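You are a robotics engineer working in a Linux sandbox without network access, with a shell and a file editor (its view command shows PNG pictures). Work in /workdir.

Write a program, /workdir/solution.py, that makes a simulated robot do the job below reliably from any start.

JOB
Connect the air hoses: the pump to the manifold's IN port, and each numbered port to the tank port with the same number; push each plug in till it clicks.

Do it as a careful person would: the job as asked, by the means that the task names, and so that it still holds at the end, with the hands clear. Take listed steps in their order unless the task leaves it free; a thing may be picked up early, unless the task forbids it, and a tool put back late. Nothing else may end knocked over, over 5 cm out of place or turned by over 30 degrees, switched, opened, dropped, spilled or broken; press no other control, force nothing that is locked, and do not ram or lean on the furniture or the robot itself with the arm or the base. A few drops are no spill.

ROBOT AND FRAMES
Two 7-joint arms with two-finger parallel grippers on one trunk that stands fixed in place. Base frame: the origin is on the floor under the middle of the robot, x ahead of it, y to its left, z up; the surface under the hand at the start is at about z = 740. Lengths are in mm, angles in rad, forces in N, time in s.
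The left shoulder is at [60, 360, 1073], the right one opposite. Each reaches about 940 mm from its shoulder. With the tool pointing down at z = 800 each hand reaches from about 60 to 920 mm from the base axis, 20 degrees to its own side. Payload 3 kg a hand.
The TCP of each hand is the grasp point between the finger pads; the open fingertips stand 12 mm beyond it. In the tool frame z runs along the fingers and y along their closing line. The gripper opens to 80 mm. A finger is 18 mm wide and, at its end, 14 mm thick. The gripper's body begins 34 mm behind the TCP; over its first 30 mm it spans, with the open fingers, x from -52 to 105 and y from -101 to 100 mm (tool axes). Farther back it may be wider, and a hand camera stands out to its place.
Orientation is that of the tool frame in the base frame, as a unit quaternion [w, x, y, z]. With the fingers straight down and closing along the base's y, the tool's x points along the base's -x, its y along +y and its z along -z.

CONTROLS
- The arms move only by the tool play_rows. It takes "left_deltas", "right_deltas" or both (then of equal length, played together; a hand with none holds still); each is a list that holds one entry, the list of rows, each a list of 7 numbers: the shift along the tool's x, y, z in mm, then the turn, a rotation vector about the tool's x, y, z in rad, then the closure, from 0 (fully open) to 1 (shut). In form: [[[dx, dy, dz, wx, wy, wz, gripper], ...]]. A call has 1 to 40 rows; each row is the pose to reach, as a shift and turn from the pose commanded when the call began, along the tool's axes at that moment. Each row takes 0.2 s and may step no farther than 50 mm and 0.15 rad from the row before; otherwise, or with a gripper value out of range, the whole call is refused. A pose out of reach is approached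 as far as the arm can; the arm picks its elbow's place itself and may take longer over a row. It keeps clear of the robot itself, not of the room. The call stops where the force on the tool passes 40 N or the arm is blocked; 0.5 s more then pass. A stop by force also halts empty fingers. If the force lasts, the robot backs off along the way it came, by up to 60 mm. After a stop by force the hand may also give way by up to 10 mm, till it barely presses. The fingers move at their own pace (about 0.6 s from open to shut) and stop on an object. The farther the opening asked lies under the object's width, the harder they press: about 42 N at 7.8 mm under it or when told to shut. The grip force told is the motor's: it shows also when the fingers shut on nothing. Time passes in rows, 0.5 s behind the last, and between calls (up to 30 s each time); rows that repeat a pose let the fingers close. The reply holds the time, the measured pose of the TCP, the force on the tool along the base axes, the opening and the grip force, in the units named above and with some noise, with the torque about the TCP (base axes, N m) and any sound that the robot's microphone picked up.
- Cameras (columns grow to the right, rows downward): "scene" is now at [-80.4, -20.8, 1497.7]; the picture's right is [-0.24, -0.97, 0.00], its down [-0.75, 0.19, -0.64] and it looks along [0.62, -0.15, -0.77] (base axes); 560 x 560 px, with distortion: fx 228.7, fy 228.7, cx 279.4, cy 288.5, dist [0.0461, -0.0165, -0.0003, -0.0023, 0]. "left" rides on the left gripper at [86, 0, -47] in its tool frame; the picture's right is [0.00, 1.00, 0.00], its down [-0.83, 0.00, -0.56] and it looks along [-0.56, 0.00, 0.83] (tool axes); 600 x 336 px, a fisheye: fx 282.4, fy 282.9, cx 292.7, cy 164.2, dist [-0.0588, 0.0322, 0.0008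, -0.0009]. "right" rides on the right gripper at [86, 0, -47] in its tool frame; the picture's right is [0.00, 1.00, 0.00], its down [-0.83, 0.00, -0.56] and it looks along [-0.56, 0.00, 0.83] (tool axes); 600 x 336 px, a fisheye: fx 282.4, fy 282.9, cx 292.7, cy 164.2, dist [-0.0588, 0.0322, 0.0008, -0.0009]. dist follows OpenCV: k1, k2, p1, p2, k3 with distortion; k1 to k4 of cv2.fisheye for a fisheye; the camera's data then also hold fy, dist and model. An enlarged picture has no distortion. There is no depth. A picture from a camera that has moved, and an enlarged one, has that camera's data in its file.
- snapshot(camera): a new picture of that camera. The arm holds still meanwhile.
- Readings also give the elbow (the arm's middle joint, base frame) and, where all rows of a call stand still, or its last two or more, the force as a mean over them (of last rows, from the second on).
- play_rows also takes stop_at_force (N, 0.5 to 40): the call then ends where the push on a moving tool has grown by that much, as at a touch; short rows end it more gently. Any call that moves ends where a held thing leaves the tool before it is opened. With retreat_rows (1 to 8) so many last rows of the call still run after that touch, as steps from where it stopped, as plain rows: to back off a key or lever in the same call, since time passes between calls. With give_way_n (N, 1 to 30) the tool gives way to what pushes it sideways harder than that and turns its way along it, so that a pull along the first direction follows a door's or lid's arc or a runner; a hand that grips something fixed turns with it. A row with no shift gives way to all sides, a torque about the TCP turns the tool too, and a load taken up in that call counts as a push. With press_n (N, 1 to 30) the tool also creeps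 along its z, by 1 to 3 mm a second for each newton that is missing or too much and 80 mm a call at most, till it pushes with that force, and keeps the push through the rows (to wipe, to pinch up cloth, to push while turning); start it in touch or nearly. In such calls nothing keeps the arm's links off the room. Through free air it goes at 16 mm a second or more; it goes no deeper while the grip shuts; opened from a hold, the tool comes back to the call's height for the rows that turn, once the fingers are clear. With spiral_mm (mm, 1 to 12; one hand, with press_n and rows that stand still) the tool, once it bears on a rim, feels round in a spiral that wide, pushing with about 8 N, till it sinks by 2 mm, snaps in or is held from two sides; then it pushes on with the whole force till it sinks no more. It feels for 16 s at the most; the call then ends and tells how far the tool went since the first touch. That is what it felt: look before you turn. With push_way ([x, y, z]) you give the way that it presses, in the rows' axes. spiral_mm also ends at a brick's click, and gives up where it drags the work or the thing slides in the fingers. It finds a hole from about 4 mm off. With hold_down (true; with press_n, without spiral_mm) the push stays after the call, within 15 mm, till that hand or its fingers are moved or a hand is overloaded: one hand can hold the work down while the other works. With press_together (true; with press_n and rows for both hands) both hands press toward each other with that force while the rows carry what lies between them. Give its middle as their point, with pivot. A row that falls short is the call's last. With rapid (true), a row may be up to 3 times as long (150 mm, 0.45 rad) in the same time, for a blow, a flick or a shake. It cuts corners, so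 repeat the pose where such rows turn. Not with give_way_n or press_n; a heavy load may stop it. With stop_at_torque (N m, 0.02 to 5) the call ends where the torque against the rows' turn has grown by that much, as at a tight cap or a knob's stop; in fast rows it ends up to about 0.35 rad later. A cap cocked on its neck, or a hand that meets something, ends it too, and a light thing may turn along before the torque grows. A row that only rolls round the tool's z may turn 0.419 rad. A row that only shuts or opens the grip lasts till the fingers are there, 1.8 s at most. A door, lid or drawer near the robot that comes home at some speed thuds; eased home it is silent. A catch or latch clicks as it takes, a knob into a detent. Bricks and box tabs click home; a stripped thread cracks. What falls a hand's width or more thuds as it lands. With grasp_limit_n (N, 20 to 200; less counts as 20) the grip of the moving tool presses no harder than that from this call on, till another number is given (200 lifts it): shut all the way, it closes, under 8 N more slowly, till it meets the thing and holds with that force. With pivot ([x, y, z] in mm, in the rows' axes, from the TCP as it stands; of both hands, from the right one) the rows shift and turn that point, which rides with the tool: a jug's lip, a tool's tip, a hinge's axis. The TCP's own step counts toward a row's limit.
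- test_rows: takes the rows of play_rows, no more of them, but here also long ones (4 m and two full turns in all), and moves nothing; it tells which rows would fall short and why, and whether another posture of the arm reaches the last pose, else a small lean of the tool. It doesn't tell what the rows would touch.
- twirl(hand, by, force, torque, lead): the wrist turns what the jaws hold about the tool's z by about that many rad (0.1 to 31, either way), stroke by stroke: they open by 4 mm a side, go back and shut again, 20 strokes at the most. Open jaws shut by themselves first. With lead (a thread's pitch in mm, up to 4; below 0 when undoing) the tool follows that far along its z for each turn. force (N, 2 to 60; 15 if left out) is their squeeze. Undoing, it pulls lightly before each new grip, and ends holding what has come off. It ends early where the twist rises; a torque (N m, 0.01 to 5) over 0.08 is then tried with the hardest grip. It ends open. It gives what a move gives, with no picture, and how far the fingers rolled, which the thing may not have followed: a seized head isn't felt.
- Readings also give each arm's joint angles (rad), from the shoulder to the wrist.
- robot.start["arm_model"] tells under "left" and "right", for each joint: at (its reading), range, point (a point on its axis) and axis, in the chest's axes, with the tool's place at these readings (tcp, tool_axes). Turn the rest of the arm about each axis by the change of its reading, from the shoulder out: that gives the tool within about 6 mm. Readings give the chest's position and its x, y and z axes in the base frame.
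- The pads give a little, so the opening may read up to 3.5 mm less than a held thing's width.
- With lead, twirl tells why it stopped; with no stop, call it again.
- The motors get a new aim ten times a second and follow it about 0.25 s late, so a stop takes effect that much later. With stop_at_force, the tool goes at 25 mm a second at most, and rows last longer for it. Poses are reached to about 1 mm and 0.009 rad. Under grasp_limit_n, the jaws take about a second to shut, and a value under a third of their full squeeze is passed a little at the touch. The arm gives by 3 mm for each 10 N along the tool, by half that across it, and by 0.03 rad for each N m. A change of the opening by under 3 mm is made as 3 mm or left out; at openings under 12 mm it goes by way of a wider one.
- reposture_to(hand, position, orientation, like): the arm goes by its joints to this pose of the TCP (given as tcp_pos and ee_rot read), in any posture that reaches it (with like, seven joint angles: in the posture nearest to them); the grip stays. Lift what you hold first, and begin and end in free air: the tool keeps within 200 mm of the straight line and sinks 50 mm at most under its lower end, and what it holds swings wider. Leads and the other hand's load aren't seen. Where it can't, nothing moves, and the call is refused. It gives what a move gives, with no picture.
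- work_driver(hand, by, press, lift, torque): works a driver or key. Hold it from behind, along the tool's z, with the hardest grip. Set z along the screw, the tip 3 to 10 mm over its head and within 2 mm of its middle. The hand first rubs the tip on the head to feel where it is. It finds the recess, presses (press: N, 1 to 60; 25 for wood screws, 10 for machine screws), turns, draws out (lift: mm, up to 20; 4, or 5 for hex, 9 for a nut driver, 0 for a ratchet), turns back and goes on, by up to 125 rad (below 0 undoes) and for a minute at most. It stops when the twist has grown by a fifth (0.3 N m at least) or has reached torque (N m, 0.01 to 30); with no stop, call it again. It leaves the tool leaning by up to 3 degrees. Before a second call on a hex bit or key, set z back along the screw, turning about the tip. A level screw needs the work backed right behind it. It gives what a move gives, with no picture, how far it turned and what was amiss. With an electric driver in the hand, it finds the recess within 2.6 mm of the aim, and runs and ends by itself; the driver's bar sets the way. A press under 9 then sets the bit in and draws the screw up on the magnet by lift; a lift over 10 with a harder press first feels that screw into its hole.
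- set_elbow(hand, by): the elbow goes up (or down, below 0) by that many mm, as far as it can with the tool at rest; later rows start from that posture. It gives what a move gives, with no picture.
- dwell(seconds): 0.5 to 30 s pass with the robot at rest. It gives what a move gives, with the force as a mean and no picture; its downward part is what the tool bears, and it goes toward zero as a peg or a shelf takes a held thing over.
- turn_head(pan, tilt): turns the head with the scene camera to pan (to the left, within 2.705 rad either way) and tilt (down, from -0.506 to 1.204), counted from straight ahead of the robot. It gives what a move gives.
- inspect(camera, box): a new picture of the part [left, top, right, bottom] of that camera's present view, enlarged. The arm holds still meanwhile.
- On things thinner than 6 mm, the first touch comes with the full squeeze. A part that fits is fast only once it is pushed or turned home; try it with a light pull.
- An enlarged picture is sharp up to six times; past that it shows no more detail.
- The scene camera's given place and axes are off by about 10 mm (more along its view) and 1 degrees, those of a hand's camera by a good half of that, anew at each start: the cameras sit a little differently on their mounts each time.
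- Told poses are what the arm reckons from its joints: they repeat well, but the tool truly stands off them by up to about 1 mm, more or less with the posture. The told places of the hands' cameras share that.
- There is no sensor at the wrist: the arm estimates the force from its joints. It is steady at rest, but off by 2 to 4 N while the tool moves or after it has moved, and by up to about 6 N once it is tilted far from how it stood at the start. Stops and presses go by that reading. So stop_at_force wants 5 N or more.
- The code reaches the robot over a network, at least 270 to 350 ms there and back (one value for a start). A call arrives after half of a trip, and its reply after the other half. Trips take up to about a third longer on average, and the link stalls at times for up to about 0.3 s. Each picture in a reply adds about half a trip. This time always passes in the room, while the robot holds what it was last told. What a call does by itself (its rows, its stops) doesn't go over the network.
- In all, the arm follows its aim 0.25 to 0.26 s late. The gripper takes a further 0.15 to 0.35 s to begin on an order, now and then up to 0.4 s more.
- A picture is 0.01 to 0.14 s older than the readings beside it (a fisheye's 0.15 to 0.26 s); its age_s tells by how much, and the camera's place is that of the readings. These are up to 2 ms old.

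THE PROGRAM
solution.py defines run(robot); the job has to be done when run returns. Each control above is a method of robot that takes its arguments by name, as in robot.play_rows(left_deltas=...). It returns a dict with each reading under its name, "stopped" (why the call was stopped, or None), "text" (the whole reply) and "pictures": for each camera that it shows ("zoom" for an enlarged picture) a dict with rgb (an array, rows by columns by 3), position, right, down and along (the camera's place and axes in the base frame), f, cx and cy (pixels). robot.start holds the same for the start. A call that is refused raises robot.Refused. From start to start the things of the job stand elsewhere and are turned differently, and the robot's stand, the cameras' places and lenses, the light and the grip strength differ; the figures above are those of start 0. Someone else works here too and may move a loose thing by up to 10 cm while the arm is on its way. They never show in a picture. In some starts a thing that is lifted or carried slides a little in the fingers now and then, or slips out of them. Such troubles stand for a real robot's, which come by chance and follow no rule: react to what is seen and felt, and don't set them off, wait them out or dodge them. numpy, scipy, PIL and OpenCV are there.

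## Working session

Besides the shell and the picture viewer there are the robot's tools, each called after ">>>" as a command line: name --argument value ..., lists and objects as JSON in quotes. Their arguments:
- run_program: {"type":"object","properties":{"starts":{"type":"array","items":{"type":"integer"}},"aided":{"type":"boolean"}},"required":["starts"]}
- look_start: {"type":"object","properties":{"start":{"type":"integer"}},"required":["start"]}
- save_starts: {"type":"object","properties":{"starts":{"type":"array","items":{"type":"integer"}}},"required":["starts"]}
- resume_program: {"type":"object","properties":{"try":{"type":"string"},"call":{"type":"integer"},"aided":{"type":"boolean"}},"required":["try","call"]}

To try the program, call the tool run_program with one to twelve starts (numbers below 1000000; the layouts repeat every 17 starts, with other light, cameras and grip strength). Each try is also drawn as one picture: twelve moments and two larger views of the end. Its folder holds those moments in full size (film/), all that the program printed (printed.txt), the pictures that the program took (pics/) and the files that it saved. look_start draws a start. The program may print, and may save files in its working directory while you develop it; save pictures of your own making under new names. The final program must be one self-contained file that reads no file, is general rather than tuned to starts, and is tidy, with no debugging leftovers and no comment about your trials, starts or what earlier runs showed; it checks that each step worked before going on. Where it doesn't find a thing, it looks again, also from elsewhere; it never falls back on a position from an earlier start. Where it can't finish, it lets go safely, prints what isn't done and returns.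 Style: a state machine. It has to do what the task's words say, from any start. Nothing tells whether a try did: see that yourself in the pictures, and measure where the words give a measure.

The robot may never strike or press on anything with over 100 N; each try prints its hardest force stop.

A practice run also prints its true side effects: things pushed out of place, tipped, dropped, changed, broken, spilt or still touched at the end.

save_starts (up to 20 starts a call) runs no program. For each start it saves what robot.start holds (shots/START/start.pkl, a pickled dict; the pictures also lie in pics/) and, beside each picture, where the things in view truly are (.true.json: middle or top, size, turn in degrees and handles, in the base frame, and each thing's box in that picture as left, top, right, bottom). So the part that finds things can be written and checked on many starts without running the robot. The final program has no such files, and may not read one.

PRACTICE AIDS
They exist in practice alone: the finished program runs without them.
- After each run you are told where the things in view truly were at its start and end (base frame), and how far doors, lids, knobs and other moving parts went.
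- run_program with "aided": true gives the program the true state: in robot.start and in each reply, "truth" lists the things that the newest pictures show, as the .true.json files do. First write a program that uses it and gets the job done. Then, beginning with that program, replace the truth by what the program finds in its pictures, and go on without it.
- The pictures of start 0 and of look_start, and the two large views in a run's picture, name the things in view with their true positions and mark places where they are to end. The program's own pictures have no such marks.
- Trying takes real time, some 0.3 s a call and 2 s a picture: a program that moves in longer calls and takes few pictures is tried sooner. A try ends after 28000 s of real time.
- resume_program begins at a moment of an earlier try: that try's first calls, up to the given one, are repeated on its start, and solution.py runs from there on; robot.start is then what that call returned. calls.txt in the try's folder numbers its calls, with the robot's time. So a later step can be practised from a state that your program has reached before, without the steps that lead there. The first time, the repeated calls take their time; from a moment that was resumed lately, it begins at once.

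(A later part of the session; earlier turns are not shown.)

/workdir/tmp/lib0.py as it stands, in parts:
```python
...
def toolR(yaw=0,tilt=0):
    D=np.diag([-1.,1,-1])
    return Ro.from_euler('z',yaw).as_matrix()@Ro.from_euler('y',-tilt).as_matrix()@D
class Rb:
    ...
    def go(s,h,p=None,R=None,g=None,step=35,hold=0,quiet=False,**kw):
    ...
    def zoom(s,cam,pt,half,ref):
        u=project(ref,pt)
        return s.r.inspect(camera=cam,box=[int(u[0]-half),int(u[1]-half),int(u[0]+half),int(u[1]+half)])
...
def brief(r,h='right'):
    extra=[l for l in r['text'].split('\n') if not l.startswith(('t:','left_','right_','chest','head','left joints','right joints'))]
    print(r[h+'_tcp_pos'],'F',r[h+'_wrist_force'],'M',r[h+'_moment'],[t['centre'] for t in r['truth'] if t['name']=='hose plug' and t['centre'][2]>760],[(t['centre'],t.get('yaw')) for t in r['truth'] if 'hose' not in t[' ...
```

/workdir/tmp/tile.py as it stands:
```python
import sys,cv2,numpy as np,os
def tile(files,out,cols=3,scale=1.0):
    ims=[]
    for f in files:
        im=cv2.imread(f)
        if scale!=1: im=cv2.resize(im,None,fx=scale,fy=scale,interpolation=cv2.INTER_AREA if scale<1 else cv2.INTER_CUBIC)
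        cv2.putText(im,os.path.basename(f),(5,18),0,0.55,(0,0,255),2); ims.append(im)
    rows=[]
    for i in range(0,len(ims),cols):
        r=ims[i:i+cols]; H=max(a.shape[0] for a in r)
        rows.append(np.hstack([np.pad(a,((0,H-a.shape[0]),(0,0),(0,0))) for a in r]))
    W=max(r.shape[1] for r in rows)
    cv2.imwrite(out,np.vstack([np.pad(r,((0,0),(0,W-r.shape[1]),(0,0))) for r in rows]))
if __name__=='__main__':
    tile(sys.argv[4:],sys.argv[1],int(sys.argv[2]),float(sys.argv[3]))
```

>>> resume_program --try "008_start0" --call 16 --aided true

```text
start 0: the program ran to its end; ended at 79 s after 37 calls; force stops 0; side effects: twin tank a is still touched; air hose b is still touched; air hose is still touched; picture: runs/012_start0/film.png
truly, at the start (base frame, mm): green air hose middle [687.0, -126.0, 748.0]; hose plug middle [685.0, 144.0, 751.0], turned -164.0 degrees; hose plug middle [688.0, -395.0, 752.0], turned -32.0 degrees; green air hose middle [649.0, -226.0, 748.0]; hose plug middle [648.0, 44.0, 751.0], turned -164.0 degrees; hose plug middle [651.0, -495.0, 752.0], turned -32.0 degrees; green air hose middle [611.0, -126.0, 748.0]; hose plug middle [609.0, 143.0, 751.0], turned -164.0 degrees; hose plug middle [612.0, -395.0, 751.0], turned -9.0 degrees; green air hose middle [573.0, -226.0, 748.0]; hose plug middle [572.0, 43.0, 751.0], turned -156.0 degrees; hose plug middle [575.0, -496.0, 751.0], turned -9.0 degrees; green air hose middle [535.0, -126.0, 748.0]; hose plug middle [533.0, 143.0, 751.0], turned -155.0 degrees; hose plug middle [536.0, -396.0, 751.0], turned -9.0 degrees; blue and yellow twin tank middle [784.0, -450.0, 822.0], turned -90.0 degrees
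truly, at the end (base frame, mm): green air hose middle [687.0, -126.0, 748.0]; hose plug middle [687.0, 144.0, 751.0], turned -10.0 degrees; hose plug middle [689.0, -395.0, 751.0], turned -10.0 degrees; green air hose middle [649.0, -226.0, 748.0]; hose plug middle [649.0, 44.0, 751.0], turned -4.0 degrees; hose plug middle [651.0, -495.0, 751.0], turned -41.0 degrees; green air hose middle [550.0, 12.0, 787.0]; hose plug middle [625.0, 35.0, 752.0], turned 129.0 degrees; hose plug middle [727.0, 58.0, 787.0], turned 107.0 degrees; green air hose middle [573.0, -226.0, 748.0]; hose plug middle [573.0, 43.0, 752.0], turned -3.0 degrees; hose plug middle [575.0, -495.0, 751.0], turned -123.0 degrees; green air hose middle [535.0, -126.0, 748.0]; hose plug middle [535.0, 143.0, 751.0], turned -4.0 degrees; hose plug middle [537.0, -396.0, 752.0], turned -42.0 degrees; green and red twin tank middle [783.0, 100.0, 822.0], turned -90.0 degrees
-90.0)] []
711.0 [707.0, 58.3, 798.1] F [-5.5, -1.4, -0.1] M [-0.33, -0.14, -0.1] [[718.0, 58.0, 787.0]] [([781.0, 100.0, 822.0], -90.0)] []
712.0 [707.9, 58.3, 798.0] F [-6.5, -1.3, -0.1] M [-0.35, -0.13, -0.14] [[719.0, 58.0, 787.0]] [([781.0, 100.0, 822.0], -90.0)] []
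713.0 [708.5, 58.2, 798.1] F [-8.8, -3.6, 0.7] M [-0.4, -0.13, -0.14] [[719.0, 58.0, 787.0]] [([781.0, 100.0, 822.0], -90.0)] []
714.0 [708.8, 58.2, 798.1] F [-9.6, -3.9, 0.9] M [-0.36, -0.13, -0.11] [[720.0, 58.0, 787.0]] [([781.0, 100.0, 822.0], -90.0)] []
715.0 [709.3, 58.5, 798.3] F [-11.5, -4.1, 1.2] M [-0.33, -0.08, -0.06] [[720.0, 58.0, 787.0]] [([781.0, 100.0, 822.0], -90.0)] []
716.0 [709.5, 58.5, 798.3] F [-12.7, -4.4, 1.5] M [-0.32, -0.06, -0.1] [[720.0, 58.0, 787.0]] [([781.0, 100.0, 822.0], -90.0)] []
717.0 [710.2, 58.5, 798.2] F [-14.2, -4.6, 1.8] M [-0.27, 0.04, -0.12] [[721.0, 58.0, 787.0]] [([781.0, 100.0, 822.0], -90.0)] []
718.0 [710.3, 58.5, 798.3] F [-14.6, -4.5, 0.6] M [-0.28, 0.07, -0.12] [[721.0, 58.0, 787.0]] [([782.0, 100.0, 822.0], -90.0)] []
719.0 [710.7, 58.5, 798.1] F [-16.7, -4.8, 1.1] M [-0.36, 0.04, -0.17] [[721.0, 58.0, 787.0]] [([782.0, 100.0, 822.0], -90.0)] []
720.0 [711.2, 58.5, 798.1] F [-18.4, -4.9, 1.2] M [-0.4, 0.07, -0.2] [[722.0, 58.0, 787.0]] [([782.0, 100.0, 822.0], -90.0)] []
721.0 [711.2, 58.6, 797.9] F [-19.5, -5.3, 1.3] M [-0.38, 0.09, -0.19] [[722.0, 58.0, 787.0]] [([782.0, 100.0, 822.0], -90.0)] []
722.0 [714.2, 58.7, 797.9] F [-16.1, -6.1, 0.2] M [-0.34, -0.06, -0.15] [[725.0, 58.0, 787.0]] [([782.0, 100.0, 822.0], -90.0)] ['heard: snap']
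723.0 [715.3, 58.5, 797.8] F [-16.4, -5.5, 0.1] M [-0.28, -0.11, -0.13] [[726.0, 58.0, 787.0]] [([782.0, 100.0, 822.0], -90.0)] []
724.0 [715.6, 58.6, 797.8] F [-17.5, -5.8, 0.4] M [-0.28, -0.07, -0.09] [[726.0, 58.0, 787.0]] [([782.0, 100.0, 822.0], -90.0)] []
725.0 [715.7, 58.6, 797.8] F [-20.9, -6.4, 1.1] M [-0.27, -0.07, -0.05] [[726.0, 58.0, 787.0]] [([782.0, 100.0, 822.0], -90.0)] []
726.0 [715.9, 58.6, 797.7] F [-20.7, -6.3, 1.0] M [-0.26, -0.07, -0.06] [[727.0, 58.0, 787.0]] [([782.0, 100.0, 822.0], -90.0)] []
727.0 [716.1, 58.7, 797.5] F [-24.3, -8.0, 1.6] M [-0.32, -0.07, -0.08] [[727.0, 58.0, 787.0]] [([782.0, 100.0, 822.0], -90.0)] []
728.0 [716.5, 58.4, 797.9] F [-27.0, -8.2, 2.5] M [-0.29, -0.02, -0.05] [[727.0, 58.0, 787.0]] [([783.0, 100.0, 822.0], -90.0)] []
729.0 [716.8, 58.4, 797.7] F [-29.3, -8.2, 3.0] M [-0.32, 0.09, -0.01] [[727.0, 58.0, 787.0]] [([783.0, 100.0, 822.0], -90.0)] []
```

```bash
cd /workdir; D=$(ls -d runs/* | tail -1); head -22 $D/printed.txt | cut -c1-220
```

```text
29.1 right [688.2, 59.1, 798.5] [0.285, -0.002, 0.959, 0.0] F [0.2, 1.7, -2.0] M [-0.45, -0.03, 0.02] gap 11.4 41.8 stop None []
31.5 left [649.9, 199.7, 1050.5] [0.0, -0.002, 1.0, 0.001] F [-1.4, 0.4, -0.1] M [0.04, 0.0, 0.26] gap 0.0 30.8 stop None []
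33.5 left [785.6, 100.0, 950.6] [0.0, -0.002, 1.0, 0.001] F [0.2, -0.5, 0.8] M [0.08, 0.16, 0.07] gap 0.0 30.4 stop None []
34.6 left [784.8, 100.2, 917.9] [0.001, -0.002, 1.0, 0.0] F [1.5, 3.0, 1.2] M [-0.39, 0.18, 0.13] gap 0.0 30.6 stop None []
37.8 left [785.2, 100.1, 912.5] [0.003, -0.001, 1.0, -0.001] F [-10.7, 3.4, 28.4] M [0.12, 0.11, 0.15] gap 0.0 30.6 stop None []
39.6 right [698.4, 58.9, 797.8] [0.286, -0.002, 0.958, 0.0] F [-0.2, 0.9, -1.6] M [-0.35, -0.08, -0.05] gap 11.4 42.3 stop None []
703.0 [701.2, 58.8, 798.1] F [-0.3, 0.7, -1.6] M [-0.32, 0.02, 0.07] [[712.0, 59.0, 788.0]] [([781.0, 100.0, 822.0], -90.0)] []
704.0 [702.0, 59.1, 797.7] F [-0.8, 1.1, -1.6] M [-0.27, -0.18, -0.05] [[713.0, 59.0, 787.0]] [([781.0, 100.0, 822.0], -90.0)] []
705.0 [703.0, 59.1, 797.9] F [-0.4, 0.8, -1.8] M [-0.39, -0.1, -0.05] [[714.0, 59.0, 787.0]] [([781.0, 100.0, 822.0], -90.0)] []
706.0 [704.1, 59.2, 798.1] F [-0.5, 0.6, -1.8] M [-0.18, -0.16, 0.03] [[715.0, 59.0, 787.0]] [([781.0, 100.0, 822.0], -90.0)] []
707.0 [704.6, 58.6, 798.3] F [-0.7, 0.5, -1.9] M [-0.15, -0.09, 0.07] [[715.0, 58.0, 788.0]] [([781.0, 100.0, 822.0], -90.0)] []
708.0 [705.8, 58.3, 798.2] F [-2.4, -1.0, -1.0] M [-0.37, -0.11, -0.06] [[717.0, 58.0, 787.0]] [([781.0, 100.0, 822.0], -90.0)] []
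709.0 [705.8, 58.3, 798.2] F [-2.9, -0.9, -0.6] M [-0.37, -0.14, -0.04] [[717.0, 58.0, 787.0]] [([781.0, 100.0, 822.0], -90.0)] []
710.0 [706.5, 58.3, 798.1] F [-3.8, -0.9, -0.6] M [-0.35, -0.18, -0.12] [[717.0, 58.0, 787.0]] [([781.0, 100.0, 822.0], -90.0)] []
711.0 [707.0, 58.3, 798.1] F [-5.5, -1.4, -0.1] M [-0.33, -0.14, -0.1] [[718.0, 58.0, 787.0]] [([781.0, 100.0, 822.0], -90.0)] []
712.0 [707.9, 58.3, 798.0] F [-6.5, -1.3, -0.1] M [-0.35, -0.13, -0.14] [[719.0, 58.0, 787.0]] [([781.0, 100.0, 822.0], -90.0)] []
713.0 [708.5, 58.2, 798.1] F [-8.8, -3.6, 0.7] M [-0.4, -0.13, -0.14] [[719.0, 58.0, 787.0]] [([781.0, 100.0, 822.0], -90.0)] []
714.0 [708.8, 58.2, 798.1] F [-9.6, -3.9, 0.9] M [-0.36, -0.13, -0.11] [[720.0, 58.0, 787.0]] [([781.0, 100.0, 822.0], -90.0)] []
715.0 [709.3, 58.5, 798.3] F [-11.5, -4.1, 1.2] M [-0.33, -0.08, -0.06] [[720.0, 58.0, 787.0]] [([781.0, 100.0, 822.0], -90.0)] []
716.0 [709.5, 58.5, 798.3] F [-12.7, -4.4, 1.5] M [-0.32, -0.06, -0.1] [[720.0, 58.0, 787.0]] [([781.0, 100.0, 822.0], -90.0)] []
717.0 [710.2, 58.5, 798.2] F [-14.2, -4.6, 1.8] M [-0.27, 0.04, -0.12] [[721.0, 58.0, 787.0]] [([781.0, 100.0, 822.0], -90.0)] []
718.0 [710.3, 58.5, 798.3] F [-14.6, -4.5, 0.6] M [-0.28, 0.07, -0.12] [[721.0, 58.0, 787.0]] [([782.0, 100.0, 822.0], -90.0)] []
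```

```bash
cd /workdir; cat tmp/lib0.py tmp/ring0.py - > solution.py <<'E'
def run(robot):
    b=Rb(robot); th=np.radians(33); b.g['right']=1
    Ri=toolR(0,th)
    y=-222.6; z=797.5
    b.P['right']=(np.array([714,y,z]),Ri)
    def wig(axis,amp,piv,cycles):
        p0,R0=b.P['right']; rows=[]
        for k in range(cycles):
            for a in (0.33,0.67,1,0.67,0.33,0,-0.33,-0.67,-1,-0.67,-0.33,0):
                rows.append([0,0,0,*map(float,R0.T@np.array(axis)*amp*a),1])
        r=robot.play_rows(right_deltas=[rows+[rows[-1]]*2],pivot=list(map(float,R0.T@np.array(piv))))
        brief(r)
    print('twist')
    for x in (714.5,715.5,716.5):
        brief(b.go('right',[x,y,z],Ri,hold=2,quiet=True))
        wig([1,0,0],0.3,[20,0,-10.5],2)
    print('yaw')
    wig([0,0,1],0.06,[28,0,-10.5],2)
    wig([0,0,1],0.12,[28,0,-10.5],1)
    robot.inspect(camera='right',box=[230,200,360,336])
E
```

```text
(no output)
```

>>> resume_program --try "010_start0" --call 30 --aided true

```text
start 0: the program ran to its end; ended at 76 s after 9 calls; force stops 0; side effects: air hose b is still touched; picture: runs/013_start0/film.png
truly, at the start (base frame, mm): green air hose middle [687.0, -126.0, 748.0]; hose plug middle [685.0, 144.0, 751.0], turned -164.0 degrees; hose plug middle [688.0, -395.0, 752.0], turned -32.0 degrees; green air hose middle [649.0, -226.0, 748.0]; hose plug middle [648.0, 44.0, 751.0], turned -164.0 degrees; hose plug middle [651.0, -495.0, 752.0], turned -32.0 degrees; green air hose middle [611.0, -126.0, 748.0]; hose plug middle [609.0, 143.0, 751.0], turned -164.0 degrees; hose plug middle [612.0, -395.0, 751.0], turned -9.0 degrees; green air hose middle [573.0, -226.0, 748.0]; hose plug middle [572.0, 43.0, 751.0], turned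 -156.0 degrees; hose plug middle [575.0, -496.0, 751.0], turned -9.0 degrees; green air hose middle [535.0, -126.0, 748.0]; hose plug middle [533.0, 143.0, 751.0], turned -155.0 degrees; hose plug middle [536.0, -396.0, 751.0], turned -9.0 degrees; blue and yellow twin tank middle [784.0, -450.0, 822.0], turned -90.0 degrees
truly, at the end (base frame, mm): green air hose middle [687.0, -126.0, 748.0]; hose plug middle [685.0, 144.0, 751.0], turned -18.0 degrees; hose plug middle [688.0, -395.0, 751.0], turned -158.0 degrees; green air hose middle [649.0, -226.0, 748.0]; hose plug middle [648.0, 44.0, 751.0], turned -24.0 degrees; hose plug middle [651.0, -495.0, 751.0], turned -14.0 degrees; green air hose middle [591.0, -181.0, 761.0]; hose plug middle [600.0, 41.0, 752.0], turned -12.0 degrees; hose plug middle [725.0, -223.0, 787.0], turned 79.0 degrees; green air hose middle [573.0, -226.0, 748.0]; hose plug middle [572.0, 43.0, 751.0], turned -8.0 degrees; hose plug middle [575.0, -496.0, 751.0], turned -24.0 degrees; green air hose middle [535.0, -126.0, 748.0]; hose plug middle [533.0, 143.0, 751.0], turned -10.0 degrees; hose plug middle [537.0, -396.0, 752.0], turned -175.0 degrees; air manifold middle [774.0, -223.0, 776.0], turned -90.0 degrees
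twist
[710.4, -222.8, 798.0] F [-8.7, -0.5, 0.3] M [-0.15, 0.09, 0.05] [[721.0, -223.0, 787.0]] [([773.0, -223.0, 776.0], -90.0)] []
[712.0, -222.8, 797.7] F [-3.2, 0.1, -1.3] M [-0.2, 0.14, 0.11] [[722.0, -223.0, 787.0]] [([773.0, -223.0, 776.0], -90.0)] []
[712.1, -222.8, 797.7] F [-6.2, -0.2, -0.4] M [-0.21, 0.14, 0.07] [[723.0, -223.0, 787.0]] [([773.0, -223.0, 776.0], -90.0)] []
[712.7, -222.9, 797.1] F [-3.7, 0.2, -1.6] M [-0.16, 0.06, 0.1] [[723.0, -223.0, 787.0]] [([773.0, -223.0, 776.0], -90.0)] []
[712.8, -222.9, 797.2] F [-5.9, -0.2, -2.2] M [-0.18, 0.05, 0.1] [[723.0, -223.0, 787.0]] [([773.0, -223.0, 776.0], -90.0)] []
[714.2, -222.9, 797.3] F [-3.9, 0.8, -2.8] M [-0.32, 0.07, 0.12] [[725.0, -223.0, 787.0]] [([773.0, -223.0, 776.0], -90.0)] []
yaw
[714.8, -223.2, 797.2] F [-3.3, 0.9, -1.5] M [-0.23, 0.09, 0.12] [[725.0, -223.0, 787.0]] [([774.0, -223.0, 776.0], -90.0)] []
[715.0, -223.2, 797.7] F [-3.5, 1.2, -4.0] M [-0.29, 0.17, -0.16] [[725.0, -223.0, 787.0]] [([774.0, -223.0, 776.0], -90.0)] []
```

```bash
cd /workdir; cat tmp/lib0.py tmp/ring0.py - > solution.py <<'E'
def run(robot):
    b=Rb(robot); th=np.radians(33); b.g['right']=1
    Ri=toolR(0,th)
    y=-222.6; z=797.5
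    b.P['right']=(np.array([714,y,z]),Ri)
    def wig(axis,amp,piv,cycles,adv):
        p0,R0=b.P['right']; rows=[]
        A=[0.5,1,0.5,0,-0.5,-1,-0.5,0]*cycles
        for i,a in enumerate(A):
            rows.append([*map(float,R0.T@np.array(axis)*adv*(i+1)/len(A)),*map(float,R0.T@np.array(axis)*amp*a),1])
        r=robot.play_rows(right_deltas=[rows],pivot=list(map(float,R0.T@np.array(piv))))
        b.P['right']=(p0+np.array(axis)*adv,R0)
        print(r['t'],b.P['right'][0][0],end=' '); brief(r)
    for k in range(9):
        wig([1,0,0],0.28,[20,0,-10.5],1,1.0)
    b.go('right',g=0.65,hold=1,quiet=True)
    b.go('right',b.P['right'][0]+[-20,0,60],quiet=True)
    b.go('right',[725,y,850],toolR(0,-0.3),quiet=True)
    robot.inspect(camera='right',box=[230,150,360,280])
E
```

```text
(no output)
```

>>> resume_program --try "010_start0" --call 30 --aided true

```text
start 0: the program ran to its end; ended at 72 s after 13 calls; force stops 0; side effects: none; picture: runs/014_start0/film.png
truly, at the start (base frame, mm): green air hose middle [687.0, -126.0, 748.0]; hose plug middle [685.0, 144.0, 751.0], turned -164.0 degrees; hose plug middle [688.0, -395.0, 752.0], turned -32.0 degrees; green air hose middle [649.0, -226.0, 748.0]; hose plug middle [648.0, 44.0, 751.0], turned -164.0 degrees; hose plug middle [651.0, -495.0, 752.0], turned -32.0 degrees; green air hose middle [611.0, -126.0, 748.0]; hose plug middle [609.0, 143.0, 751.0], turned -164.0 degrees; hose plug middle [612.0, -395.0, 751.0], turned -9.0 degrees; green air hose middle [573.0, -226.0, 748.0]; hose plug middle [572.0, 43.0, 751.0], turned -156.0 degrees; hose plug middle [575.0, -496.0, 751.0], turned -9.0 degrees; green air hose middle [535.0, -126.0, 748.0]; hose plug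 middle [533.0, 143.0, 751.0], turned -155.0 degrees; hose plug middle [536.0, -396.0, 751.0], turned -9.0 degrees; blue and yellow twin tank middle [784.0, -450.0, 822.0], turned -90.0 degrees
truly, at the end (base frame, mm): green air hose middle [687.0, -126.0, 748.0]; hose plug middle [685.0, 144.0, 751.0], turned -6.0 degrees; hose plug middle [688.0, -395.0, 751.0], turned -150.0 degrees; green air hose middle [649.0, -226.0, 748.0]; hose plug middle [648.0, 44.0, 751.0], turned -139.0 degrees; hose plug middle [651.0, -495.0, 751.0], turned -8.0 degrees; green air hose middle [592.0, -181.0, 758.0]; hose plug middle [601.0, 41.0, 752.0], turned -12.0 degrees; hose plug middle [728.0, -224.0, 786.0], turned 134.0 degrees; green air hose middle [573.0, -226.0, 748.0]; hose plug middle [572.0, 43.0, 751.0], turned -5.0 degrees; hose plug middle [575.0, -496.0, 751.0], turned -21.0 degrees; green air hose middle [534.0, -126.0, 748.0]; hose plug middle [533.0, 143.0, 751.0], turned -10.0 degrees; hose plug middle [537.0, -396.0, 752.0], turned -175.0 degrees; air manifold middle [775.0, -224.0, 776.0], turned -89.0 degrees
46.2 715.0 [711.7, -222.7, 797.0] F [-6.6, 0.4, -2.6] M [-0.24, -0.02, 0.06] [[722.0, -223.0, 787.0]] [([773.0, -223.0, 776.0], -90.0)] []
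48.6 716.0 [712.8, -223.1, 797.3] F [-4.6, 1.4, -1.8] M [-0.17, 0.07, -0.03] [[723.0, -223.0, 787.0]] [([773.0, -223.0, 776.0], -90.0)] []
51.0 717.0 [713.4, -223.0, 796.8] F [-5.6, -0.8, -2.2] M [-0.09, 0.27, 0.06] [[723.0, -223.0, 786.0]] [([773.0, -223.0, 776.0], -90.0)] []
53.5 718.0 [714.1, -223.4, 796.6] F [-6.1, -0.6, -3.1] M [-0.28, 0.12, -0.02] [[724.0, -224.0, 786.0]] [([773.0, -223.0, 776.0], -90.0)] []
55.9 719.0 [715.4, -223.5, 796.6] F [-7.0, -0.1, -1.4] M [-0.18, 0.08, 0.08] [[725.0, -224.0, 786.0]] [([774.0, -223.0, 776.0], -90.0)] []
58.3 720.0 [716.3, -223.5, 796.4] F [-6.6, 0.4, -2.0] M [-0.24, 0.1, 0.14] [[726.0, -224.0, 786.0]] [([774.0, -223.0, 776.0], -89.0)] []
60.7 721.0 [717.4, -223.5, 796.6] F [-6.0, -0.7, -2.1] M [-0.23, 0.22, 0.03] [[726.0, -224.0, 786.0]] [([774.0, -223.0, 776.0], -89.0)] []
63.1 722.0 [718.7, -223.9, 796.9] F [-6.8, -0.2, -3.6] M [-0.22, -0.15, -0.04] [[727.0, -224.0, 786.0]] [([774.0, -224.0, 776.0], -89.0)] ['heard: snap']
65.5 723.0 [719.5, -223.8, 796.8] F [-7.0, 1.5, -2.2] M [-0.27, 0.03, 0.04] [[728.0, -224.0, 786.0]] [([775.0, -224.0, 776.0], -89.0)] []
```

```bash
cd /workdir; D=$(ls -d runs/* | tail -1);  python3 tmp/tile.py tmp/a.png 4 0.7 $(ls $D/pics/*.png | tail -n 1)
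```

```text
(no output)
```

View /workdir/tmp/a.png

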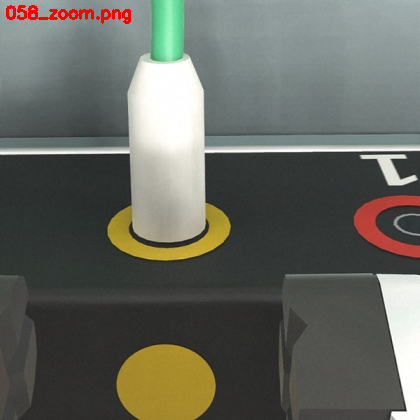

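```bash
cd /workdir; cat tmp/lib0.py tmp/ring0.py - > solution.py <<'E'
def run(robot):
    b=Rb(robot); sc=robot.start['pictures']['scene']
    C=np.array(sc['position'])
    b.go('left',[600,330,1050],toolR(),quiet=True)
    robot.inspect(camera='left',box=[150,0,450,250])
    b.go('left',[500,100,880],toolR(0.9,0.3),quiet=True)
    robot.inspect(camera='left',box=[150,20,450,300])
    b.go('left',[250,520,1050],toolR(),quiet=True)
    b.go('right',[450,-250,1100],toolR(-2.4,0),quiet=True)
    b.zoom('scene',[450,-250,1160],40,sc)
    b.go('right',[350,-700,1050],toolR(),quiet=True)
    robot.snapshot(camera='scene')
    b.zoom('scene',[600,100,750],75,sc)
    b.zoom('scene',[600,-350,750],65,sc)
E
```

```text
(no output)
```

>>> run_program --starts '[0]' --aided true

```text
start 0: the program ran to its end; ended at 22 s after 11 calls; force stops 0; side effects: none; picture: runs/015_start0/film.png
truly, at the start (base frame, mm): green air hose middle [687.0, -126.0, 748.0]; hose plug middle [685.0, 144.0, 751.0], turned -164.0 degrees; hose plug middle [688.0, -395.0, 752.0], turned -32.0 degrees; green air hose middle [649.0, -226.0, 748.0]; hose plug middle [648.0, 44.0, 751.0], turned -164.0 degrees; hose plug middle [651.0, -495.0, 752.0], turned -32.0 degrees; green air hose middle [611.0, -126.0, 748.0]; hose plug middle [609.0, 143.0, 751.0], turned -164.0 degrees; hose plug middle [612.0, -395.0, 751.0], turned -9.0 degrees; green air hose middle [573.0, -226.0, 748.0]; hose plug middle [572.0, 43.0, 751.0], turned -156.0 degrees; hose plug middle [575.0, -496.0, 751.0], turned -9.0 degrees; green air hose middle [535.0, -126.0, 748.0]; hose plug middle [533.0, 143.0, 751.0], turned -155.0 degrees; hose plug middle [536.0, -396.0, 751.0],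 turned -9.0 degrees; blue and yellow twin tank middle [784.0, -450.0, 822.0], turned -90.0 degrees
truly, at the end (base frame, mm): green air hose middle [687.0, -126.0, 748.0]; hose plug middle [685.0, 144.0, 751.0], turned -164.0 degrees; hose plug middle [688.0, -395.0, 752.0], turned -32.0 degrees; green air hose middle [649.0, -226.0, 748.0]; hose plug middle [648.0, 44.0, 751.0], turned -164.0 degrees; hose plug middle [651.0, -495.0, 752.0], turned -32.0 degrees; green air hose middle [611.0, -126.0, 748.0]; hose plug middle [609.0, 143.0, 751.0], turned -164.0 degrees; hose plug middle [612.0, -395.0, 751.0], turned -9.0 degrees; green air hose middle [573.0, -226.0, 748.0]; hose plug middle [572.0, 43.0, 751.0], turned -156.0 degrees; hose plug middle [575.0, -496.0, 751.0], turned -9.0 degrees; green air hose middle [535.0, -126.0, 748.0]; hose plug middle [533.0, 143.0, 751.0], turned -155.0 degrees; hose plug middle [536.0, -396.0, 751.0], turned -9.0 degrees
```

```bash
cd /workdir; D=$(ls -d runs/* | tail -1);  python3 tmp/tile.py tmp/a.png 3 1 $(ls $D/pics/*.png | tail -n 6)
```

```text
(no output)
```

View /workdir/tmp/a.png

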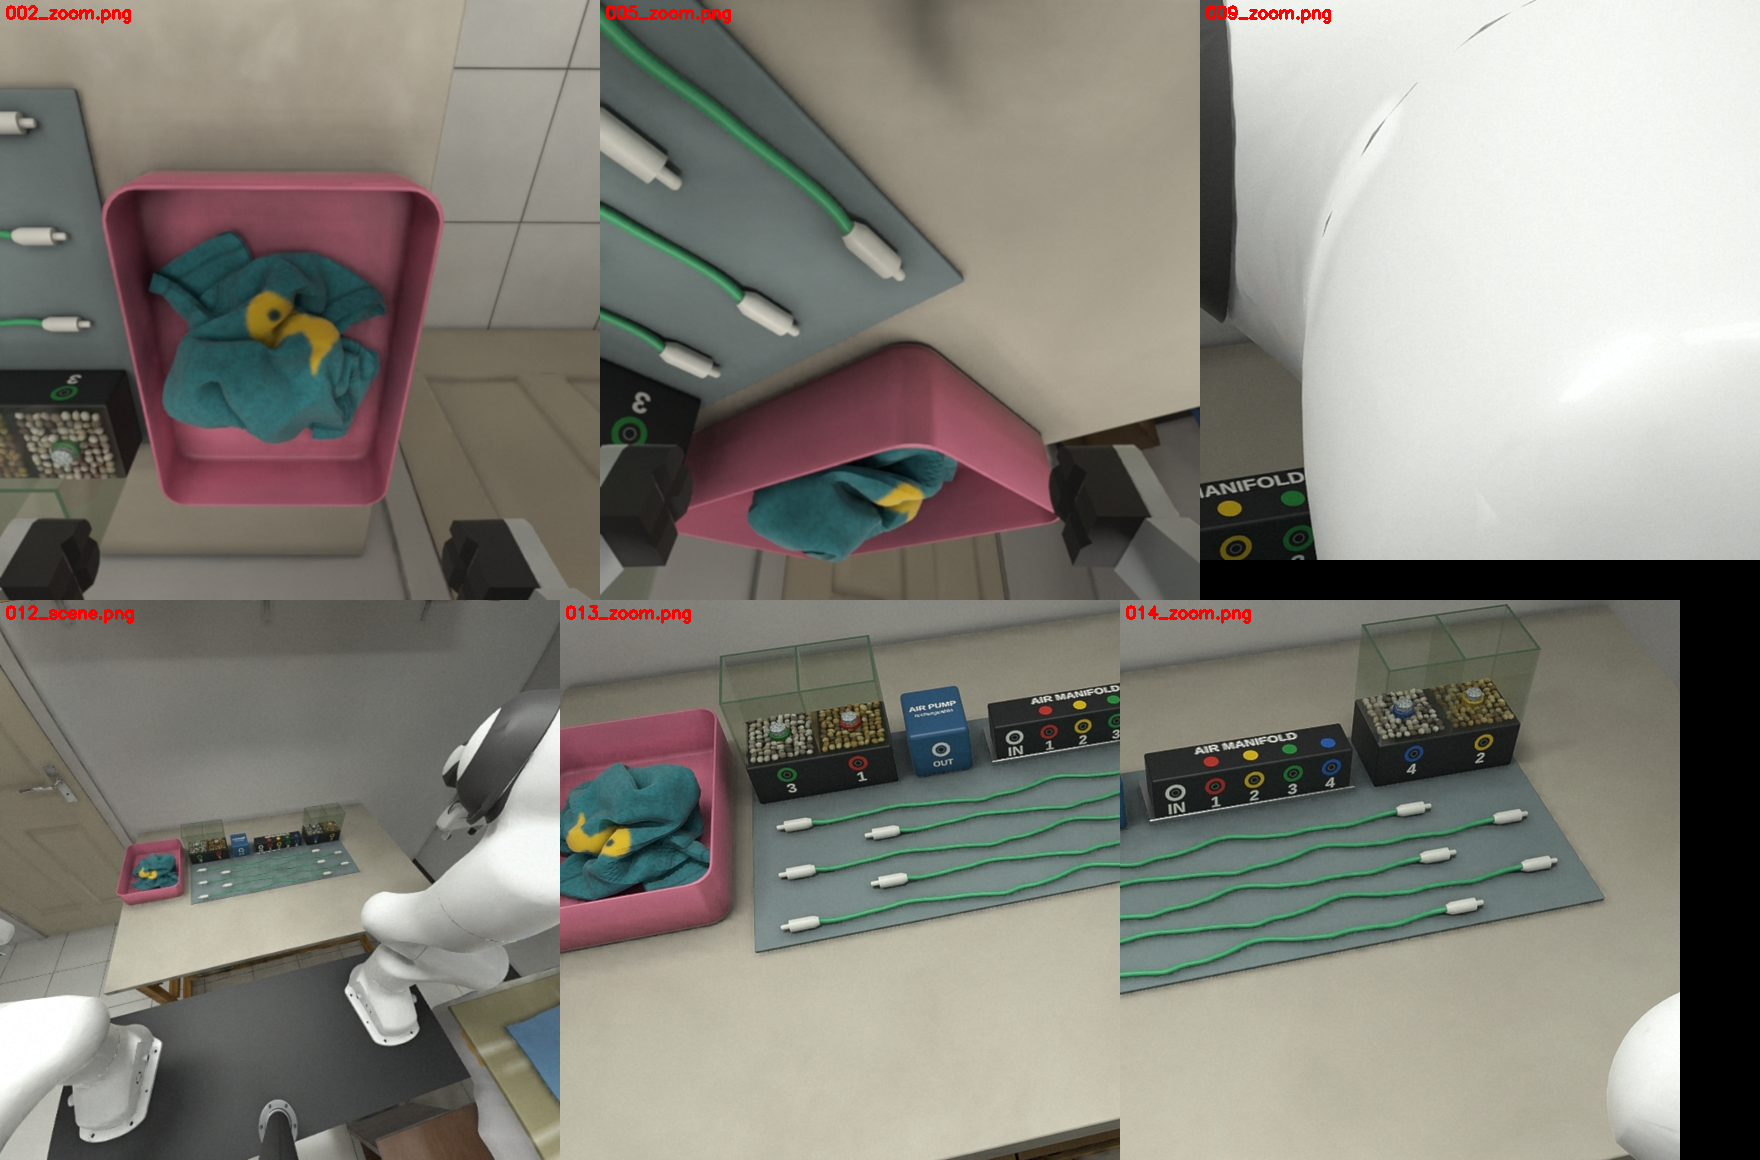

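```bash
cd /workdir; ls; ls tmp runs; cat tmp/lib0.py; cat tmp/ring0.py; cat tmp/ba.py
```

```text
pics
runs
shots
solution.py
start0
tmp
runs:
002_start1
003_start0
004_start0
005_start0
006_start0
007_start0
008_start0
009_start0
010_start0
011_start0
012_start0
013_start0
014_start0
015_start0

tmp:
a.png
b.png
ba.py
grid.py
h0.png
h1.png
h2.png
h3.png
h4.png
lib0.py
m0.png
m1.png
m1.py
mont.py
ring0.py
tile.py
import numpy as np, json, cv2
from scipy.spatial.transform import Rotation as Ro
np.set_printoptions(precision=1,suppress=True,linewidth=200)
def qR(q): return Ro.from_quat([q[1],q[2],q[3],q[0]]).as_matrix()
def toolR(yaw=0,tilt=0):
    D=np.diag([-1.,1,-1])
    return Ro.from_euler('z',yaw).as_matrix()@Ro.from_euler('y',-tilt).as_matrix()@D
class Rb:
    def __init__(s,robot):
        s.r=robot; st=robot.start; s.last=st
        s.P={h:(np.array(st[h+'_tcp_pos']),qR(st[h+'_ee_rot'])) for h in ('left','right')}
        s.g={h:(1-st[h+'_finger_gap']/80 if st[h+'_finger_force']<5 else 1) for h in s.P}
        s.g={h:min(1,max(0,v)) for h,v in s.g.items()}
    def go(s,h,p=None,R=None,g=None,step=35,hold=0,quiet=False,**kw):
        p0,R0=s.P[h]
        p=p0 if p is None else np.array(p,float); R=R0 if R is None else R
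        g=s.g[h] if g is None else g; s.g[h]=g
        d=R0.T@(p-p0); w=Ro.from_matrix(R0.T@R).as_rotvec()
        n=int(max(np.linalg.norm(d)/step,np.linalg.norm(w)/0.12))+1
        rows=[[*(d*(i+1)/n),*(w*(i+1)/n),g] for i in range(n)]
        rows+=[rows[-1]]*hold
        r=s.r.play_rows(**{h+'_deltas':[[list(map(float,x)) for x in rows]]},**kw)
        s.P[h]=(p,R); s.last=r
        if r['stopped']: s.P[h]=(np.array(r[h+'_tcp_pos']),qR(r[h+'_ee_rot']))
        if not quiet: s.say(h,r)
        return r
    def say(s,h,r):
        extra=[l for l in r['text'].split('\n') if not l.startswith(('t:','left_','right_','chest','head','left joints','right joints'))]
        print(r['t'],h,r[h+'_tcp_pos'],r[h+'_ee_rot'],'F',r[h+'_wrist_force'],'M',r[h+'_moment'],'gap',r[h+'_finger_gap'],r[h+'_finger_force'],'stop',r['stopped'],extra)
    def zoom(s,cam,pt,half,ref):
        u=project(ref,pt)
        return s.r.inspect(camera=cam,box=[int(u[0]-half),int(u[1]-half),int(u[0]+half),int(u[1]+half)])
def project(c,P):
    P=np.asarray(P,float); d=P-np.array(c['position']); X=np.stack([d@np.array(c[k]) for k in('right','down','along')],-1)
    x=X[...,0]/X[...,2]; y=X[...,1]/X[...,2]
    m=c.get('model')
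    if m=='fisheye':
        r=np.hypot(X[...,0],X[...,1]); th=np.arctan2(r,X[...,2]); k=c['dist']
        td=th*(1+k[0]*th**2+k[1]*th**4+k[2]*th**6+k[3]*th**8); x=X[...,0]/r*td; y=X[...,1]/r*td
    elif m=='radial':
        k=c['dist']; r2=x*x+y*y; f=1+k[0]*r2+k[1]*r2*r2; x,y=x*f+2*k[2]*x*y+k[3]*(r2+2*x*x), y*f+k[2]*(r2+2*y*y)+2*k[3]*x*y
    return np.stack([c['f']*x+c['cx'],c.get('fy',c['f'])*y+c['cy']],-1)
def ray(c,u):
    u=np.asarray(u,float); x=(u[...,0]-c['cx'])/c['f']; y=(u[...,1]-c['cy'])/c.get('fy',c['f']); z=np.ones_like(x)
    if c.get('model')=='fisheye':
        td=np.hypot(x,y)+1e-12; th=td.copy(); k=c['dist']
        for _ in range(10): th=td/(1+k[0]*th**2+k[1]*th**4+k[2]*th**6+k[3]*th**8)
        x,y,z=x/td*np.sin(th),y/td*np.sin(th),np.cos(th)
    d=x[...,None]*np.array(c['right'])+y[...,None]*np.array(c['down'])+z[...,None]*np.array(c['along'])
    return d/np.linalg.norm(d,axis=-1,keepdims=True)
def hit(c,u,n,d0):
    d=ray(c,u); o=np.array(c['position']); n=np.array(n,float); t=(d0-o@n)/(d@n); return o+d*t[...,None]
def brief(r,h='right'):
    extra=[l for l in r['text'].split('\n') if not l.startswith(('t:','left_','right_','chest','head','left joints','right joints'))]
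    print(r[h+'_tcp_pos'],'F',r[h+'_wrist_force'],'M',r[h+'_moment'],[t['centre'] for t in r['truth'] if t['name']=='hose plug' and t['centre'][2]>760],[(t['centre'],t.get('yaw')) for t in r['truth'] if 'hose' not in t['name']],extra)
from scipy.optimize import least_squares
from scipy.ndimage import map_coordinates
def find_rings(pic):
    rgb=cv2.GaussianBlur(pic['rgb'],(0,0),0.8); found=[]
    for chan in (rgb.max(2),rgb.min(2)):
        for th in range(40,220,15):
            cs,hier=cv2.findContours((chan>th).astype(np.uint8),cv2.RETR_CCOMP,cv2.CHAIN_APPROX_NONE)
            for i,c in enumerate(cs):
                j=hier[0][i][3]
                if j<0 or len(c)<14: continue
                o=cs[j]
                if not 0.22<cv2.contourArea(c)/max(1,cv2.contourArea(o))<0.55: continue
                ei,eo=cv2.fitEllipse(c),cv2.fitEllipse(o)
                a=cv2.contourArea(o)/(np.pi*eo[1][0]*eo[1][1]/4)
                if abs(a-1)>0.04 or np.hypot(*np.subtract(ei[0],eo[0]))>0.08*max(eo[1]) or min(eo[1])<0.3*max(eo[1]): continue
                found.append((eo[0][0],eo[0][1],max(eo[1])/2))
    out=[]
    for f in sorted(found,key=lambda f:-f[2]):
        if all(np.hypot(f[0]-g[0],f[1]-g[1])>g[2] for g in out): out.append(f)
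    return out
def fit_ring(pic,C,n,R0=11.):
    n=np.array(n,float); a=np.cross([0,0,1.],n); a/=np.linalg.norm(a); b=np.cross(n,a)
    o=np.array(pic['position']); img=cv2.GaussianBlur(pic['rgb'].astype(np.float32),(0,0),0.7)
    ang=np.linspace(0,2*np.pi,90,endpoint=False); D=np.cos(ang)[:,None]*a+np.sin(ang)[:,None]*b
    for w in (3,1.5,1.2):
        rr=np.arange(R0-w,R0+w,0.05)
        u=project(pic,C+D[:,None]*rr[None,:,None]).astype(np.float32)
        S=cv2.remap(img,u[...,0],u[...,1],cv2.INTER_LINEAR)
        dcol=np.median(S[:,0],0)-np.median(S[:,-1],0); s=S@dcol/(dcol@dcol)
        g=np.clip(-np.gradient(s,axis=1),0,None)**2
        r=(g*rr).sum(1)/(g.sum(1)+1e-12)
        f=lambda x:np.hypot(r*np.cos(ang)-x[0],r*np.sin(ang)-x[1])-x[2]
        x=least_squares(f,[0,0,R0],loss='cauchy',f_scale=0.1).x
        C=C+x[0]*a+x[1]*b; C=o+(C-o)*R0/x[2]
    return C,np.median(abs(f(x)))
import sys,glob; sys.path.insert(0,'tmp')
exec(open('tmp/lib0.py').read()); exec(open('tmp/ring0.py').read())
np.set_printoptions(precision=2)
def load(f):
    c=json.load(open(f[:-4]+'.json')); c['rgb']=cv2.imread(f)[...,::-1].copy(); return c
fs=sorted(glob.glob('runs/006_start0/pics/*zoom.png'))
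G='runs/003_start0/pics/'
for grp in (fs[:7]+[G+'006_zoom.png',G+'010_zoom.png',G+'013_zoom.png'],fs[7:]+[G+'022_zoom.png',G+'025_zoom.png']):
    obs=[];pts=[]
    for f in grp:
        c=load(f); A=np.stack([c['right'],c['down'],c['along']],1)
        for u in find_rings(c):
            P=hit(c,u[:2],[1,0,0],737)
            C,e=fit_ring(c,P,[-1,0,0],11.5)
            if np.linalg.norm(C-P)>30 or e>0.2: continue
            k=[i for i,p in enumerate(pts) if np.linalg.norm(p-P)<22]
            if not k: pts.append(P); k=[len(pts)-1]
            obs.append((k[0],np.array(c['position']),A,A.T@(C-c['position'])))
            #print(f[-12:],P,C,round(e,3))
    def res(x):
        dR=Ro.from_rotvec(x[3:6]).as_matrix(); P=x[7:].reshape(-1,3); out=[]
        for k,o,A,v in obs:
            w=dR.T@(A.T@(P[k]-o)-x[:3]); e=w-v*x[6]; n=v/np.linalg.norm(v)
            out.append(e-0.8*n*(e@n))
        return np.concatenate(out)
    s=least_squares(res,np.r_[np.zeros(6),1,np.ravel(pts)])
    print('dt',s.x[:3],'drot deg',np.degrees(s.x[3:6]),'R',11.5*s.x[6],'rms',np.sqrt(np.mean(s.fun**2)),np.abs(s.fun).max(),len(obs))
    cov=np.linalg.inv(s.jac.T@s.jac)*0.2**2; print('sd',np.sqrt(np.diag(cov))[:10])
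    print(s.x[7:].reshape(-1,3))
```

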